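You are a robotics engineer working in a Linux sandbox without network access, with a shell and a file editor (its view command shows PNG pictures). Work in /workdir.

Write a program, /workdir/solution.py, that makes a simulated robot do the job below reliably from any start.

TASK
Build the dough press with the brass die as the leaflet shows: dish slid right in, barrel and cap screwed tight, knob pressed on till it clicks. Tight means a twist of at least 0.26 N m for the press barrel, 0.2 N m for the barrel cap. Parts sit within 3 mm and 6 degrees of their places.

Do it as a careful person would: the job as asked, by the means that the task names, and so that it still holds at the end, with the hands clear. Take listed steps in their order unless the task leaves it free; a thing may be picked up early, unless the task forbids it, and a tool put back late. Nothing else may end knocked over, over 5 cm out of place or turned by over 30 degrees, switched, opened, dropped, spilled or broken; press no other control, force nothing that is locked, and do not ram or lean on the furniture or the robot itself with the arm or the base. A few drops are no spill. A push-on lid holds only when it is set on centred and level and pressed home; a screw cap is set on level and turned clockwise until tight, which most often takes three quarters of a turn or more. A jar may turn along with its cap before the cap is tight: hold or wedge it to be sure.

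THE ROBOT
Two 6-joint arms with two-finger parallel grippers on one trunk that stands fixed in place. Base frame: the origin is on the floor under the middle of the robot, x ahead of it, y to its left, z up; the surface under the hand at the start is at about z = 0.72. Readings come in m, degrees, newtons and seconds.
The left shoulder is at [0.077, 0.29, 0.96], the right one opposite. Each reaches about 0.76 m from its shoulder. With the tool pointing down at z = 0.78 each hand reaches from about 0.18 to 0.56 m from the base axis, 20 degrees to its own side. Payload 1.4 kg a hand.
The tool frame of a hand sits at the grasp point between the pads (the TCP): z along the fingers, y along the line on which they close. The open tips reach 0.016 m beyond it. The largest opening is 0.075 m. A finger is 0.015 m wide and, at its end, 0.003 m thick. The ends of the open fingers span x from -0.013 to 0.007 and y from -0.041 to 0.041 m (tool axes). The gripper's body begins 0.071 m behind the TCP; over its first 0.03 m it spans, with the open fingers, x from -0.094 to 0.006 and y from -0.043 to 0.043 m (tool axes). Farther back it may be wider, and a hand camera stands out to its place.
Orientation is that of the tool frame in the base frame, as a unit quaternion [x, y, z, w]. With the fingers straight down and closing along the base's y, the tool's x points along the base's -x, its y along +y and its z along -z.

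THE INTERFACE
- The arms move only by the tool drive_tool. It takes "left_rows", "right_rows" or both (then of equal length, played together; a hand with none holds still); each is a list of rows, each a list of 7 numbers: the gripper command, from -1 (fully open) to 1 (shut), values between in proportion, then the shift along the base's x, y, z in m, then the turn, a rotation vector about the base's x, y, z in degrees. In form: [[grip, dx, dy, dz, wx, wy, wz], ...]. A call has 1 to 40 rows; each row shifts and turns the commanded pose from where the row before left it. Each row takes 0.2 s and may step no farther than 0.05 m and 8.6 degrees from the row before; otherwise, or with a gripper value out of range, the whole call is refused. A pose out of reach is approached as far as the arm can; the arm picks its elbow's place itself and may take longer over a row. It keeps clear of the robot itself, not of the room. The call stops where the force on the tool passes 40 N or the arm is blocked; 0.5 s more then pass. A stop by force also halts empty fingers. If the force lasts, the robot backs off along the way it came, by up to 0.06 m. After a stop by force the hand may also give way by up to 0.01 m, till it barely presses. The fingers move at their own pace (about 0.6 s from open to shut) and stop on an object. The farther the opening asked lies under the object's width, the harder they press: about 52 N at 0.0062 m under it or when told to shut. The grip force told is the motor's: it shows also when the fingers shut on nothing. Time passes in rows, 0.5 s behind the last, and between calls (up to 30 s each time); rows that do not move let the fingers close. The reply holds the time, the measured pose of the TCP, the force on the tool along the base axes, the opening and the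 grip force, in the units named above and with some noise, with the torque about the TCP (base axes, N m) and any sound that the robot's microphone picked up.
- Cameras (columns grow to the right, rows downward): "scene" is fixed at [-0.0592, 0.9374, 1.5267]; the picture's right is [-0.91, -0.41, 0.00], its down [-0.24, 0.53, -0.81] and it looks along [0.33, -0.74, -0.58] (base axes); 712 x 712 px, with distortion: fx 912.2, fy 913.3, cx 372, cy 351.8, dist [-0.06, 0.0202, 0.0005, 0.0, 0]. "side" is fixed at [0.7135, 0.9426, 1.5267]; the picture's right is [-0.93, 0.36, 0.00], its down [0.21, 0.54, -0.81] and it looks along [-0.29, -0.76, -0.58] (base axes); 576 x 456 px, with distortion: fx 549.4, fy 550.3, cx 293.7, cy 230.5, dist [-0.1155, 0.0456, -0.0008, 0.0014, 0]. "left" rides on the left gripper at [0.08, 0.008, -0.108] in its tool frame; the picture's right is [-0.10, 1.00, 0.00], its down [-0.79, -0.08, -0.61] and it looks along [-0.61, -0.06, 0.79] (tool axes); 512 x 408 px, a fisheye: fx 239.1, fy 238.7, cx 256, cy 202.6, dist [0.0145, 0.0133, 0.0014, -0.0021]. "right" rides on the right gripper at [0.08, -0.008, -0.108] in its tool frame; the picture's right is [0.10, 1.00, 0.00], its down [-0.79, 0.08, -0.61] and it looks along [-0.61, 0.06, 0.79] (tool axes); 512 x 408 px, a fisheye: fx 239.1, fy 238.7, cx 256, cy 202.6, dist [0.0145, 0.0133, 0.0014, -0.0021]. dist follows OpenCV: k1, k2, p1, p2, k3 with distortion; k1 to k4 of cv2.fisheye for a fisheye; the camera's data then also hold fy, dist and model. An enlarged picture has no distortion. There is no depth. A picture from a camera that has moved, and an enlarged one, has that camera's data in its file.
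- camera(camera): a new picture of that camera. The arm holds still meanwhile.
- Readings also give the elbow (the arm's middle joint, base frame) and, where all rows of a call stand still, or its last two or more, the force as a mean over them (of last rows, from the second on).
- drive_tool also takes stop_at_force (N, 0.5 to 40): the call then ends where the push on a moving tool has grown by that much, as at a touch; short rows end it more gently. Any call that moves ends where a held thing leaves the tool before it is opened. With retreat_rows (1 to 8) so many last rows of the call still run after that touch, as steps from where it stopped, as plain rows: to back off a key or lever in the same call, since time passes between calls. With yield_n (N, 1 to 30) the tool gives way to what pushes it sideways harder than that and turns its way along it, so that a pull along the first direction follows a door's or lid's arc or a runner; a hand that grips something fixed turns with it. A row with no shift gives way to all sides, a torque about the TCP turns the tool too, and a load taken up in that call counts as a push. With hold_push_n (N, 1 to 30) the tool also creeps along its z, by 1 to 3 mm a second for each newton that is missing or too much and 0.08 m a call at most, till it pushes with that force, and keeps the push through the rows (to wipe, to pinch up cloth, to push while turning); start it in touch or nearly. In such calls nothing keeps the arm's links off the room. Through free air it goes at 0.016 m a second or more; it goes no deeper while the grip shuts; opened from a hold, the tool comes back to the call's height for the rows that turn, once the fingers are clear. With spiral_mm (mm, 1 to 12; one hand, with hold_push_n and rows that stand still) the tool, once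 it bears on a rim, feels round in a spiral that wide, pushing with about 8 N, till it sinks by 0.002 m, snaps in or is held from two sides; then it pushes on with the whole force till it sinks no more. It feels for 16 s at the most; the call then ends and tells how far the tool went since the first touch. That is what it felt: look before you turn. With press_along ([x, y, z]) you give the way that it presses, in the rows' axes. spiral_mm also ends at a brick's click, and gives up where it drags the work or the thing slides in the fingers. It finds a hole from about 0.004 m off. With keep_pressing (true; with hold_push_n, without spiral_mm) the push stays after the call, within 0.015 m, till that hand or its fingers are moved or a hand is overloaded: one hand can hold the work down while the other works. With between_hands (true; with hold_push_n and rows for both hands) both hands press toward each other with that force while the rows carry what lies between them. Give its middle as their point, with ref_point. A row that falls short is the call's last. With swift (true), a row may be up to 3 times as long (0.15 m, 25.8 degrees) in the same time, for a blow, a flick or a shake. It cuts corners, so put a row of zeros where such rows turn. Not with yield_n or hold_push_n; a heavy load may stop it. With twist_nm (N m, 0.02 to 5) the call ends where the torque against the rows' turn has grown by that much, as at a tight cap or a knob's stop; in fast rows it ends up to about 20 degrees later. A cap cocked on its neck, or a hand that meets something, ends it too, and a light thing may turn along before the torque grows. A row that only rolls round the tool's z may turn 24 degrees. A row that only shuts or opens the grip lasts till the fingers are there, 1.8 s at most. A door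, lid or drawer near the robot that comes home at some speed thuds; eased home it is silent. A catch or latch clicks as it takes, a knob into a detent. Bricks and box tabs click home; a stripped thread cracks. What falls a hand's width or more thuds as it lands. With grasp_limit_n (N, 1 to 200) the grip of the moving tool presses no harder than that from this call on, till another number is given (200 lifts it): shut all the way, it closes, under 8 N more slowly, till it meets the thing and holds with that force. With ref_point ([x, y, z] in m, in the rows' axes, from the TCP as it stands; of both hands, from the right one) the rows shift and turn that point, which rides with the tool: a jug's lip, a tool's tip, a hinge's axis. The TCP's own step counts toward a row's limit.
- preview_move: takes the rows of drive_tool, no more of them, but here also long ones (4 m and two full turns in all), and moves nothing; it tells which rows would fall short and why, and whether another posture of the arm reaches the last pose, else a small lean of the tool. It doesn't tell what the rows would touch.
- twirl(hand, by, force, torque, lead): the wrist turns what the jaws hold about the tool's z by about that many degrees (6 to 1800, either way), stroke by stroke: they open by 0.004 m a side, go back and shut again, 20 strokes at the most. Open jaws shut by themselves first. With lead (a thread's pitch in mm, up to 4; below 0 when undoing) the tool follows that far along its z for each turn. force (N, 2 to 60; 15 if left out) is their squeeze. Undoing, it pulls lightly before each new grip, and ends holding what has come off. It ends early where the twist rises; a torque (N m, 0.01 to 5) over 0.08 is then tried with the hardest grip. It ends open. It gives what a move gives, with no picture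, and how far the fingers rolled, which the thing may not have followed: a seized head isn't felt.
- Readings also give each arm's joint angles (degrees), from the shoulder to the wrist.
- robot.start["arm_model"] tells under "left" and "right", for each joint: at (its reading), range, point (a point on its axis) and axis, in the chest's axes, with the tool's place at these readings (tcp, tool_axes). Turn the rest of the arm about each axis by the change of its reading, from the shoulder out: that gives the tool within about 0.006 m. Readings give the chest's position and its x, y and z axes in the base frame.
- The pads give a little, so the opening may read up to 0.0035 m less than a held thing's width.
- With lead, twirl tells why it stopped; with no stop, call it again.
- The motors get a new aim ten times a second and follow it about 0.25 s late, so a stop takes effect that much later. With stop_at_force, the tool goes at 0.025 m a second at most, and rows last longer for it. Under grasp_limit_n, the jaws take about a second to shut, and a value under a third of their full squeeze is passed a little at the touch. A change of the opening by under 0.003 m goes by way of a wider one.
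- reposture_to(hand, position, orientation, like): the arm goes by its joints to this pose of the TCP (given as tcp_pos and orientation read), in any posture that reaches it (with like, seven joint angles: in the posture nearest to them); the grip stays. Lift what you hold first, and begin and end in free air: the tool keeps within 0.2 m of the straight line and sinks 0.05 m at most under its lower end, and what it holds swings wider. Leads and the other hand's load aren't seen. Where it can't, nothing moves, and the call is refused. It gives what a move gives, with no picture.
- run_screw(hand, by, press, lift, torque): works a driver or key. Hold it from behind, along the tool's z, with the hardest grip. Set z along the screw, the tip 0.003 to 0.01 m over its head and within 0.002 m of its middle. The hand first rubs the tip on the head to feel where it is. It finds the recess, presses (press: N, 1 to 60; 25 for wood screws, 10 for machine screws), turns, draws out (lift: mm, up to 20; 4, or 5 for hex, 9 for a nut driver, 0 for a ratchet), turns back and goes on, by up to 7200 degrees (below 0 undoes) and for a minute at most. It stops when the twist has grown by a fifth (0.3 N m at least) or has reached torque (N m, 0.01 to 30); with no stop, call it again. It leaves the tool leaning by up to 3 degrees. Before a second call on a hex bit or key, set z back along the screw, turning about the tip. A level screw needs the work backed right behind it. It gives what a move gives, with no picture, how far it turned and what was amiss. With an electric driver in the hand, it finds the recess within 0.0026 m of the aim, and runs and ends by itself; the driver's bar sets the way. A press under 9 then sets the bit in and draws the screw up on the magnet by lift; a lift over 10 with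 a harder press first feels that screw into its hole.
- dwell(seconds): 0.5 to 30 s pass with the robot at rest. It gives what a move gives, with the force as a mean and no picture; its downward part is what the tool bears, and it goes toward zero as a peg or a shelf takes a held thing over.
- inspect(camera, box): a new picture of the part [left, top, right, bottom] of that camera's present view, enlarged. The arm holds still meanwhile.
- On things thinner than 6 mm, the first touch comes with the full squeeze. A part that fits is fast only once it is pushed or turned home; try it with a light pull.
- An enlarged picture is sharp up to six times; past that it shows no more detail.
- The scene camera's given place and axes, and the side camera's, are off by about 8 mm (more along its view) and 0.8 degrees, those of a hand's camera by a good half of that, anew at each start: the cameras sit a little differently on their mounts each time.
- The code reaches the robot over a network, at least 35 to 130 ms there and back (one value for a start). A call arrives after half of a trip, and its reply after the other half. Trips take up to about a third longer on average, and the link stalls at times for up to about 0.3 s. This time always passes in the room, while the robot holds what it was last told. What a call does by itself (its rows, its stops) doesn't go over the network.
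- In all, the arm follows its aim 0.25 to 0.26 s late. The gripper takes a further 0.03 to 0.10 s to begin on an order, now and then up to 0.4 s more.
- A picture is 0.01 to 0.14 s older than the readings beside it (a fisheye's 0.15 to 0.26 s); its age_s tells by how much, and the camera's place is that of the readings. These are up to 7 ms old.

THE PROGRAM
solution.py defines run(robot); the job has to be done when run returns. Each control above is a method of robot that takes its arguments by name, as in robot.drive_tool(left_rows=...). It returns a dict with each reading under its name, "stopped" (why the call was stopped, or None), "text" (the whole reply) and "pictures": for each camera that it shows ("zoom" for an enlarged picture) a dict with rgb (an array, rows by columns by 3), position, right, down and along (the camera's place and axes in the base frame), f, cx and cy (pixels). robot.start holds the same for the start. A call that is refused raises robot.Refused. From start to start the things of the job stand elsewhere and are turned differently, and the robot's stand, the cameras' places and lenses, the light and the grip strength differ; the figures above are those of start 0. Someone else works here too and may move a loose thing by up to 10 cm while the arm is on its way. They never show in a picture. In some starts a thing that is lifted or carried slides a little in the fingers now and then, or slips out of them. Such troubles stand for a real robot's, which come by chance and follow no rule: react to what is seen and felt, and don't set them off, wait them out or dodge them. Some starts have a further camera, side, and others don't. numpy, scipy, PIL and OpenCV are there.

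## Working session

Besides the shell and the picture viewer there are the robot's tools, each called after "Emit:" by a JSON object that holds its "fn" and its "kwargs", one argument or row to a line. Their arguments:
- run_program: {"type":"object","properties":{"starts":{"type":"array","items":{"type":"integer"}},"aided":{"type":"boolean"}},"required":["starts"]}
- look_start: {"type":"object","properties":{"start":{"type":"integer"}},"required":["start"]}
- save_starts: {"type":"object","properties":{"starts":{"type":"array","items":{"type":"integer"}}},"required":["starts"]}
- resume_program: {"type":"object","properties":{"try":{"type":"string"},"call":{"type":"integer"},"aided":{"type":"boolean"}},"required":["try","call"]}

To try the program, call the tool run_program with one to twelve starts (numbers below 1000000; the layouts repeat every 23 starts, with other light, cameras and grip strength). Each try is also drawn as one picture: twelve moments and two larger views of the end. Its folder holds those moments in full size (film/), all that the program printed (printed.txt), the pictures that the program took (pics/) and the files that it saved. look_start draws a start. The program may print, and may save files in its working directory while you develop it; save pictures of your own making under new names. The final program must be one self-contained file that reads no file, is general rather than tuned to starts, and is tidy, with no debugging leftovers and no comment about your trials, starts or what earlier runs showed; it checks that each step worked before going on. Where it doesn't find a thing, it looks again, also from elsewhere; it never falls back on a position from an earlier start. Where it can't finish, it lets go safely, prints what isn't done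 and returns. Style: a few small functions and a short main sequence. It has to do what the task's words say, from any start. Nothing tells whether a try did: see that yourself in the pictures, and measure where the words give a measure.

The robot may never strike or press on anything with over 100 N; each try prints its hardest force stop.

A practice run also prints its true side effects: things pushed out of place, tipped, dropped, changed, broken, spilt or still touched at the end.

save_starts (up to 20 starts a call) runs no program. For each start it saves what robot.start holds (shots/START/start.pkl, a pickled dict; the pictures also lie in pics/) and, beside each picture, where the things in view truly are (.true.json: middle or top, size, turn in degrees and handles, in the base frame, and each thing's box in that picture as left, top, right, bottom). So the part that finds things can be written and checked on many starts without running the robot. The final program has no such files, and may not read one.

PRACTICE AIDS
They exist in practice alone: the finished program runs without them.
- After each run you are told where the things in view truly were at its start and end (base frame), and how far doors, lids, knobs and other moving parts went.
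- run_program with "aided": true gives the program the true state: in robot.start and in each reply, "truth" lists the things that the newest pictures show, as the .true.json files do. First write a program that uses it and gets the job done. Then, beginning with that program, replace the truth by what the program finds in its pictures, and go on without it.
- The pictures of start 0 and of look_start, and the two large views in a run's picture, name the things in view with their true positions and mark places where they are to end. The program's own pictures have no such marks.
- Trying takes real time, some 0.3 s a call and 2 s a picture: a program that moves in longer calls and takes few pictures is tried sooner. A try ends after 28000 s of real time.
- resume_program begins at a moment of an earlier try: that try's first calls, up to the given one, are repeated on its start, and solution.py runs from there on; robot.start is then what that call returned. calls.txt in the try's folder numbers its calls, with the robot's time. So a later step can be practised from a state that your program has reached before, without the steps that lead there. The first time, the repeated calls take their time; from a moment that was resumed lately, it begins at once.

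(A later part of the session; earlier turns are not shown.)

```bash
cd /workdir && cat src/6_find.py src/7_steps.py
```

```text
# ---------------------------------------------------------------- finding things

FOUND = 0.5     # the share of its outlines at which a thing counts as seen where it is expected,
SURE = 0.62     # and where it is not
RAISED = 0.012  # the height of the gasket's rest
LOOKOUTS = [(0.47, 0.03), (0.45, 0.22), (0.44, -0.22), (0.55, 0.3), (0.52, -0.33), (0.36, 0.1), (0.36, -0.1),
            (0.58, 0.12), (0.56, -0.12), (0.36, 0.38), (0.36, -0.38)]


def bulk(name, pose):
    return apply(pose, skin(name))


def candidates(view, name, middle):
    """The spots round the middle that best show the thing's colours, the best first."""
    span = np.arange(-0.27, 0.27, 0.003)
    spots = middle + np.array(list(product(span, span, [RAISED if name == 'gasket' else 0])))
    scores = 1 - norm(spots - middle, axis=1)
    for points, colour in THINGS[name].patches:
        scores = scores * view.shows(spots[:, None] + points, colour)
        spots, scores = spots[scores > 0.06], scores[scores > 0.06]
    while len(spots):
        best = spots[scores.argmax()]
        yield best
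        apart = norm(spots - best, axis=1) > 0.04
        spots, scores = spots[apart], scores[apart]


def standing(name):
    """The doubt about the pose of a thing that stands on the table."""
    return doubt(8, 2.5, 0.5, 8 if len(THINGS[name].yaws) > 1 else 0.1)


def locate(bench, arm, name):
    """Measures a loose thing afresh."""
    place = bench.places[name]
    pose, share = bench.measure(arm.look(bulk(name, place), 0.02), name, standing(name), place)
    if share < FOUND:
        raise bench.lose(name)
    bench.note(name, pose)


def rest_under(view, gasket):
    """The rest's pose: the turn in which its bars show the sharpest edges."""
    def sharpness(rest):
        bars = np.array([[(x, y, 12) for y in range(-30, 31, 2)] for x in (-17, -9, 9, 17)]) * MM
        sides = [sample(view.rgb, view.project(apply(rest, bars + [x * MM, 0, 0]))) for x in (-0.9, 0.9)]
        return np.nan_to_num(norm(sides[0] - sides[1], axis=-1)).clip(0, 25).sum()

    return max((frame(gasket[:3, 3] - RAISED * UP, spin(yaw)) for yaw in range(0, 180, 2)), key=sharpness)


def perforated(view, pose):
    """Whether a dark disc shows the noodle die's ring of eight holes."""
    rings = view.project(apply(pose, np.array([lathe((radius, 12)) for radius in (11, 12.5, 14)])))
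    shade = np.log(np.nan_to_num(sample(view.rgb, rings)).sum(2) + 12)
    return abs(np.fft.rfft(shade, norm='forward')[:, 8]).max() > 0.12


def identify(bench, arm, name, spot):
    """Looks closely at a likely spot, and notes what stands there."""
    view = arm.look(np.vstack([bulk(name, frame(spot, spin(yaw))) for yaw in THINGS[name].yaws]), 0.02)
    doubts = standing(name) if arm.calibrated else doubt(25, 25, 3.5, 10)
    ray = (spot - view.pose[:3, 3]) / (spot[2] - view.pose[2, 3])
    spots = [spot + ray * (TABLE + height - spot[2]) for height in (0, RAISED)] if name in bench.places else [spot]
    guesses = [frame(spot, spin(yaw)) for spot in spots for yaw in THINGS[name].yaws]
    if name in ('knob', 'noodle die'):
        name = 'noodle die' if perforated(view, bench.measure(view, 'noodle die', doubts, *guesses)[0]) else 'knob'
    pose, share = bench.measure(view, name, doubts, *guesses)
    if len(guesses) > 2:
        pose, share = bench.measure(view, name, doubts, pose)
    if share > SURE and not bench.knows(name):
        pose[2, 3] = min((spot[2] for spot in spots), key=lambda height: abs(height - pose[2, 3]))
        bench.note(name, pose)
        if name == 'gasket' and pose[2, 3] > TABLE:
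            bench.note('rest', rest_under(view, pose))


def survey(bench, middle, names):
    """Looks at the table round the middle, and closely at whatever seems to be one of the named things."""
    arm = bench.arms[int(middle[1] < 0)]
    bench.reach(arm, bench.viewpoint(arm, frame(middle), 0, 20, 0.4), 0.004)
    whole = arm.look()
    for name in names:
        free = (spot for spot in candidates(whole, name, middle)
                if all(distance(spot + 0.005 * UP, pose, THINGS[other].solids) > 0.01
                       for other, pose in bench.places.items() if bench.knows(other) and other != 'rest'))
        for spot in islice(free, 2):
            if not bench.knows(name):
                identify(bench, arm, name, spot)


def search(bench, needed, also=()):
    """Surveys where the needed things last were, then from one lookout after another, till they are found."""
    for x, y in [bench.places[name][:2, 3] for name in needed if name in bench.unsure] + LOOKOUTS:
        missing = [name for name in needed if not bench.knows(name)]
        if missing:
            bench.floor = max(OVERHEAD, TABLE + bench.press().top * MM * ('stand' in missing) + 0.02)
            survey(bench, np.array([x, y, TABLE]), [*missing, *also])
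    for name in needed:
        if not bench.knows(name):
            raise Trouble(f'the {name} cannot be found')


def see_press(bench, view, name, pose, doubts):
    """Corrects the stand's place from a view of the press with a part, at the pose, on or over it."""
    for part in THINGS[name].solids:
        view.cover(apply(pose, surface(part)))
    height, view.screens = min(THINGS[name].rest, THINGS['cap'].rest), []
    origin, share = view.fit(bench.press(height), doubts, bench.on_axis(height))
    if share < FOUND - 0.1:
        raise bench.lose('stand')
    bench.note('stand', origin)
    bench.note('stand', bench.on_axis(-height))


def line_up(bench, arm, doubts):
    """Measures the held part, and the press under it, in one picture; looks wider if the part has slid."""
    name, ring = arm.load, apply(bench.on_axis(min(THINGS[arm.load].rim, 186)), lathe((30, 0)))
    lower_end = skin(name)[skin(name)[:, 2] < 0.03]
    for scale, margin, enough in ((1, 0.006, SURE), (5, 0.04, FOUND)):
        view = arm.look(np.vstack([apply(arm.held(), lower_end), ring]), margin)
        pose, share = bench.measure(view, name, arm.sliding(scale), arm.held())
        if share > enough:
            arm.hold = inv(arm.pose()) @ pose
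            return see_press(bench, view, name, pose, doubts)
    raise Trouble(f'the {name} does not sit in the fingers as it should')


def over_seat(bench, arm, name):
    """How many millimetres over its seat a part lies on the press; infinite if it is askew or not there."""
    thing, top = THINGS[name], frame(UP * THINGS[name].top * MM)
    guess = shifted(bench.home(name), UP * (thing.rest - thing.seat) / 2 * MM)
    view = arm.look(np.vstack([bulk(name, guess), apply(bench.on_axis(min(thing.seat, 75)), lathe((35, 0)))]), 0.01)
    for scale in (1, 3):
        pose, share = bench.measure(view, name, scale * doubt(4, 5, 3, 3 if name == 'dish' else 0.1), guess)
        if share > SURE:
            break
    if share < FOUND:
        bench.unsure.add(name)
        return np.inf
    bench.note(name, pose)
    see_press(bench, view, name, pose, doubt(4, 4, 1, 2))
    x, y, z = offset(pose @ top, bench.home(name) @ top)[:3] / MM
    askew = offset(pose, bench.home(name))[3:] * [1, 1, name == 'dish']
    return z if np.hypot(x, y) < 2.7 and np.degrees(norm(askew)) < 5 else np.inf


# ---------------------------------------------------------------- calibration

def solve_errors(bench, stand_sights, finger_sights):
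    """Finds both arms' errors, and the stand's place, that explain all sights; returns the worst miss."""
    first, lift = bench.stand(), frame(UP * 0.06)
    tips = np.array([PAD + [0, side * OPEN / 2, 0] for side in (-1, 1)])

    def unpack(values):
        errors = USUAL_ERRORS + values[3:].reshape(2, -1) * ERROR_SPREAD
        return dict(zip(bench.arms, errors)), nudged(first, np.r_[values[:2] * 0.1, 0, 0, 0, values[2]])

    def misses(values):
        errors, stand = unpack(values)
        rows = [offset(arm.actual(read, errors[arm]) @ arm.eye(errors[arm]) @ seen @ lift, stand @ lift)
                / doubt(1, 1, 0.3).diagonal() for arm, read, seen in stand_sights]
        rows += [(apply(arm.eye(errors[arm]) @ seen, tips) - tips).ravel() / (0.4 * MM) for arm, seen in finger_sights]
        return np.concatenate([*rows, values])

    result = least_squares(misses, np.zeros(3 + 2 * len(USUAL_ERRORS)), method='lm', max_nfev=150)
    errors, bench.places['stand'] = unpack(result.x)
    for arm in bench.arms:
        arm.errors = errors[arm]
    return abs(result.fun).max()


def calibrate(bench):
    """Has each hand look at the stand from several sides, and at its own fingertips."""
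    stand_sights, finger_sights, worst = [], [], np.inf
    views = (0, 12, 0.34), (40, 25, 0.33), (0, 40, 0.35), (-40, 25, 0.32), (0, 10, 0.28), (20, 20, 0.38), (-20, 30, 0.38)
    for arm in bench.arms:
        for swing, lean, away in views:
            bench.reach(arm, bench.viewpoint(arm, bench.on_axis(30), swing, lean, away))
            if sum(sight[0] is arm for sight in finger_sights) < 2:
                tips = fingertips(float(arm.sense('finger_gap')))
                view = arm.look(apply(arm.pose(), np.vstack([points for points, _ in tips.edges])), 0.012, fingers=True)
                pose, share = view.fit(tips, doubt(5, 5, 0.5), arm.pose())
                if share > FOUND:
                    finger_sights.append((arm, inv(view.pose) @ pose))
            view = arm.look(bulk('stand', bench.stand()), 0.02)
            pose, share = view.fit(THINGS['stand'], doubt(20, 20, 3.5, 6), bench.stand())
            if share > FOUND:
                stand_sights.append((arm, arm.read(), inv(view.pose) @ pose))
                worst = solve_errors(bench, stand_sights, finger_sights)
            if sum(sight[0] is arm for sight in stand_sights) == 5:
                break
        else:
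            worst = np.inf
        if worst > 4:
            bench.unsure.add('stand')
            raise Trouble(f'the {arm.side} arm could not be calibrated')
        arm.calibrated = True


# ---------------------------------------------------------------- the steps

# Where a part is tried on the press, one after the other: millimetres ahead of the hand and across.
TRIES = [(0, 0), (0, 0), (-1, 0), (1, 0), (0, 1), (0, -1), (-2, 0), (2, 0), (-1.5, 1.5), (1.5, -1.5), (-1.5, -1.5),
         (1.5, 1.5), (-3, 0), (3, 0)]


def take(bench, arm, name, grasp):
    """Grips a part with the tool at grasp in the part's frame, and lifts it free."""
    thing, planned = THINGS[name], bench.places[name]
    bench.reach(arm, drawn_back(planned @ grasp, max(thing.top - thing.tip + 20, 50) * MM), (thing.width + 22) * MM)
    for back in (0.015, 0):
        locate(bench, arm, name)
        if norm(offset(bench.places[name], planned)[:3]) > 0.015:
            raise Trouble(f'the {name} has been moved')
        goal = drawn_back(bench.places[name] @ grasp, back)
        arm.move(goal)
        arm.settle(goal, 1.5 if back else 0.7)
    bench.unsure.add(name)
    arm.grip(name, inv(grasp))
    arm.shift(UP * (30 + bench.at_press(planned) * max(thing.rim - thing.seat - 10, 0)) * MM)
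    arm.check_grip()


def over(arm, spot, height, by=0):
    """The tool pose that holds the part upright, so many millimetres over a spot, and turned by so many degrees."""
    rotation = spin(by) @ arm.held()[:3, :3]
    return frame(spot + UP * height * MM, turn(np.cross(rotation[:, 2], UP)) @ rotation) @ inv(arm.hold)


def put_on(bench, arm, by):
    """Sets the held part on the press; where it catches, it is lifted and tried a little to the side."""
    name, thing = arm.load, THINGS[arm.load]
    bench.travel(arm, over(arm, bench.axis(), hover(name), by))
    line_up(bench, arm, doubt(6, 3, 1, 4))
    arm.way_out = [arm.pose()]
    arm.move(over(arm, bench.axis(), thing.rim + 8))
    arm.settle(over(arm, bench.axis(), thing.rim + 6), 1.5)
    line_up(bench, arm, doubt(2, 2, 1, 2))
    height, tries = thing.rim + 1, list(TRIES)
    while tries:
        spot = bench.axis() + spin(arm.yaw(arm.pose())) @ [*tries.pop(0), 0] * MM
        arm.settle(over(arm, spot, height + 3), 0.6)
        before, height = height, thing.rest + arm.feel(spot + UP * thing.rest * MM)
        if height > thing.rest + thing.play:
            line_up(bench, arm, doubt(2, 2, 1, 2))
            height = (arm.held()[2, 3] - bench.axis()[2]) / MM
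        if height < thing.rest + thing.play:
            return
        if height < before - 10:
            tries = list(TRIES)
    raise Trouble(f'the {name} does not go into its place')


def slide_dish(bench, arm, entry):
    """Carries the dish in under the ring, lowers it between the rails and slides it to the stop."""
    def carrying(*spot):
        return bench.home('dish') @ frame(spot) @ inv(arm.hold)

    bench.travel(arm, carrying(*entry))
    line_up(bench, arm, doubt(6, 3, 1, 4))
    arm.settle(carrying(*entry), 2.5)
    arm.way_out = [carrying(0, -SLIDE, OVER_RAILS), carrying(*entry)]
    arm.move(arm.way_out[0])
    for aside in np.array([0, 0, 2.5, -2.5, 5, -5]) * MM:
        arm.settle(carrying(0, -SLIDE, 0.014), 1.5)
        line_up(bench, arm, doubt(2, 2, 1, 2))
        arm.settle(carrying(aside, -SLIDE, 0.012))
        if arm.feel(apply(bench.home('dish'), np.array([aside, -SLIDE, 0]))) < THINGS['dish'].play:
            return arm.feel(np.r_[bench.home('dish')[:2, 3], arm.held()[2, 3]], bench.stand()[:3, 1])
    raise Trouble('the dish does not go between the rails')


def place(bench, name):
    """Fetches a part and lays it in its place; returns the arm that did it."""
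    search(bench, [name])
    bench.floor = TABLE
    arm, grasp, plan = plan_dish(bench) if name == 'dish' else plan_round(bench, name)
    take(bench, arm, name, grasp)
    (slide_dish if name == 'dish' else put_on)(bench, arm, plan)
    arm.let_go()
    return arm


def stroke(arm, axis, degrees, **options):
    """Turns the hand clockwise round an upright axis."""
    start = arm.pose()
    turns = np.linspace(0, -degrees, int(np.ceil(degrees / 5)) + 1)
    return arm.follow([swung(start, axis, spin(angle)) for angle in turns], **options)


def is_tight(arm, axis):
    """Goes on by a few degrees at a time; tells whether the twist grows to well over what is asked."""
    for count in range(10):
        stroke(arm, axis, 2.5)
        twist = arm.sense('wrist_torque')[2]
        if twist > 0.5 or (twist < 0.15 and count > 2):
            break
    return twist > 0.5


def screw(bench, arm, name, height, lean, first, last):
    """Turns a part on the press clockwise, stroke by stroke, till it is tight."""
    thing = THINGS[name]
    for _ in range(1800 // int(first - last)):
        arm.settle(gripping(name, bench.on_axis(height), first, lean), 1, 4)
        arm.grip(name, inv(arm.pose()) @ bench.on_axis(height))
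        if stroke(arm, bench.axis(), first - last, twist_nm=0.25) and is_tight(arm, bench.axis()):
            return arm.let_go()
        height = max(height - (first - last) / 180, thing.seat)
        arm.spread((thing.width + 16) * MM)
        yaws = np.linspace(arm.yaw(arm.pose()), first, 7)
        arm.move(*(gripping(name, bench.on_axis(height), yaw, lean) for yaw in yaws), pace=0.012)
    raise Trouble(f'the {name} does not come tight')


def press_home(bench, arm, height, lean, yaw):
    """Presses the knob harder and harder till it snaps on."""
    arm.settle(gripping('knob', bench.on_axis(height), yaw, lean))
    arm.grip('knob', inv(arm.pose()) @ bench.on_axis(height))
    arm.feel(bench.home('knob')[:3, 3], firmness=11)
    arm.let_go()


def fasten(bench, name):
    """Screws or presses a part that lies loose on the press; returns the arm that did it."""
    thing, (arm, lean, first, last) = THINGS[name], plan_strokes(bench, name)
    first = first if name in SCREWED else (first + last) / 2
    above = max(thing.top - thing.tip + 20, 50) * MM
    bench.reach(arm, drawn_back(gripping(name, bench.on_axis(thing.rest), first, lean), above), (thing.width + 16) * MM)
    height = thing.seat + over_seat(bench, arm, name)
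    if height > thing.rest + thing.play + 1:
        raise Trouble(f'the {name} does not lie ready')
    arm.move(gripping(name, bench.on_axis(height), first, lean))
    if name in SCREWED:
        screw(bench, arm, name, height, lean, first, last)
    else:
        press_home(bench, arm, height, lean, first)
    return arm


def lies_ready(bench, name):
    """Whether an earlier attempt has left the part in its place, if only loosely."""
    if bench.knows(name) and not bench.at_press(bench.places[name]):
        return False
    thing, arm = THINGS[name], min(bench.arms, key=lambda arm: norm(arm.base - bench.axis()))
    bench.reach(arm, bench.viewpoint(arm, bench.on_axis(thing.rest), 0, 20, 0.24))
    return over_seat(bench, arm, name) < thing.rest - thing.seat + 2.5


def fit_part(bench, name):
    thing = THINGS[name]
    search(bench, ['stand'])
    if not lies_ready(bench, name) and over_seat(bench, place(bench, name), name) > thing.rest - thing.seat + 2.5:
        raise Trouble(f'the {name} does not lie in its place')
    bench.floor = TABLE
    loose = name in SCREWED or name == 'knob' and not any('snap' in arm.heard for arm in bench.arms)
    if loose and over_seat(bench, fasten(bench, name), name) > 2.5:
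        raise Trouble(f'the {name} is not home')
    del bench.places[name]
    bench.built.append(name)


def prepare(bench):
    search(bench, ['stand'])
    if not all(arm.calibrated for arm in bench.arms):
        calibrate(bench)
    search(bench, PARTS, ['noodle die'])


# ---------------------------------------------------------------- when a step has not worked

def set_down(bench, arm):
    """Stands the held part on a free spot of the table, near where it was taken from."""
    name, source = arm.load, bench.places[arm.load]
    height, back = hover(name) - THINGS[name].rim, heading(source[:3, 0]) - heading(arm.held()[:3, 0])
    spots = [np.r_[source[:2, 3] + shift, TABLE] for shift in product((0, -0.04, -0.08), np.arange(-0.2, 0.21, 0.04))]
    balls = np.vstack([hand_balls(arm.opening + 0.014), as_balls(arm.hold, skin(name))]) + [0, 0, 0, 0.005]
    spot, by = cheapest([(bench.risk(arm, [over(arm, spot, 12, by)], balls, [name]) + 20 * norm(spot - source[:3, 3]),
                          spot, by) for spot in spots for by in (0, back)], 'table')
    bench.travel(arm, over(arm, spot, height, by))
    arm.feel(spot)
    bench.note(name, frame(np.r_[arm.held()[:2, 3], TABLE], arm.held()[:3, :3]))


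def clear_hands(bench):
    """Leaves both hands empty and above the things."""
    for arm in bench.arms:
        if arm.load and arm.way_out:
            arm.move(*arm.way_out)
        if arm.load and arm.load in bench.unsure:
            with suppress(Trouble):
                set_down(bench, arm)
        if arm.load and arm.load in bench.unsure:
            with suppress(Trouble):
                arm.feel(np.r_[arm.held()[:2, 3], TABLE])
        if arm.load:
            arm.let_go()
        if arm.pose()[2, 3] < TABLE + 0.2 or bench.built and bench.at_press(arm.pose()):
            arm.move(raised(arm, drawn_back(arm.pose(), 0.04), 0.2, 0))


def attempt(bench, step, *arguments):
    """Does a step; where it goes wrong, frees the hands and begins it afresh."""
    for tries_left in range(5, -1, -1):
        try:
            return step(bench, *arguments)
        except Trouble:
            clear_hands(bench)
            if not tries_left:
                raise


def run(robot):
    bench = Bench(robot)
    try:
        attempt(bench, prepare)
        for name in PARTS:
            attempt(bench, fit_part, name)
        for arm in bench.arms:
            attempt(bench, Bench.park, arm)
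    except Trouble as trouble:
        print(f'Stopped: {trouble}. Not fitted: {", ".join(PARTS[len(bench.built):]) or "none"}.')
```

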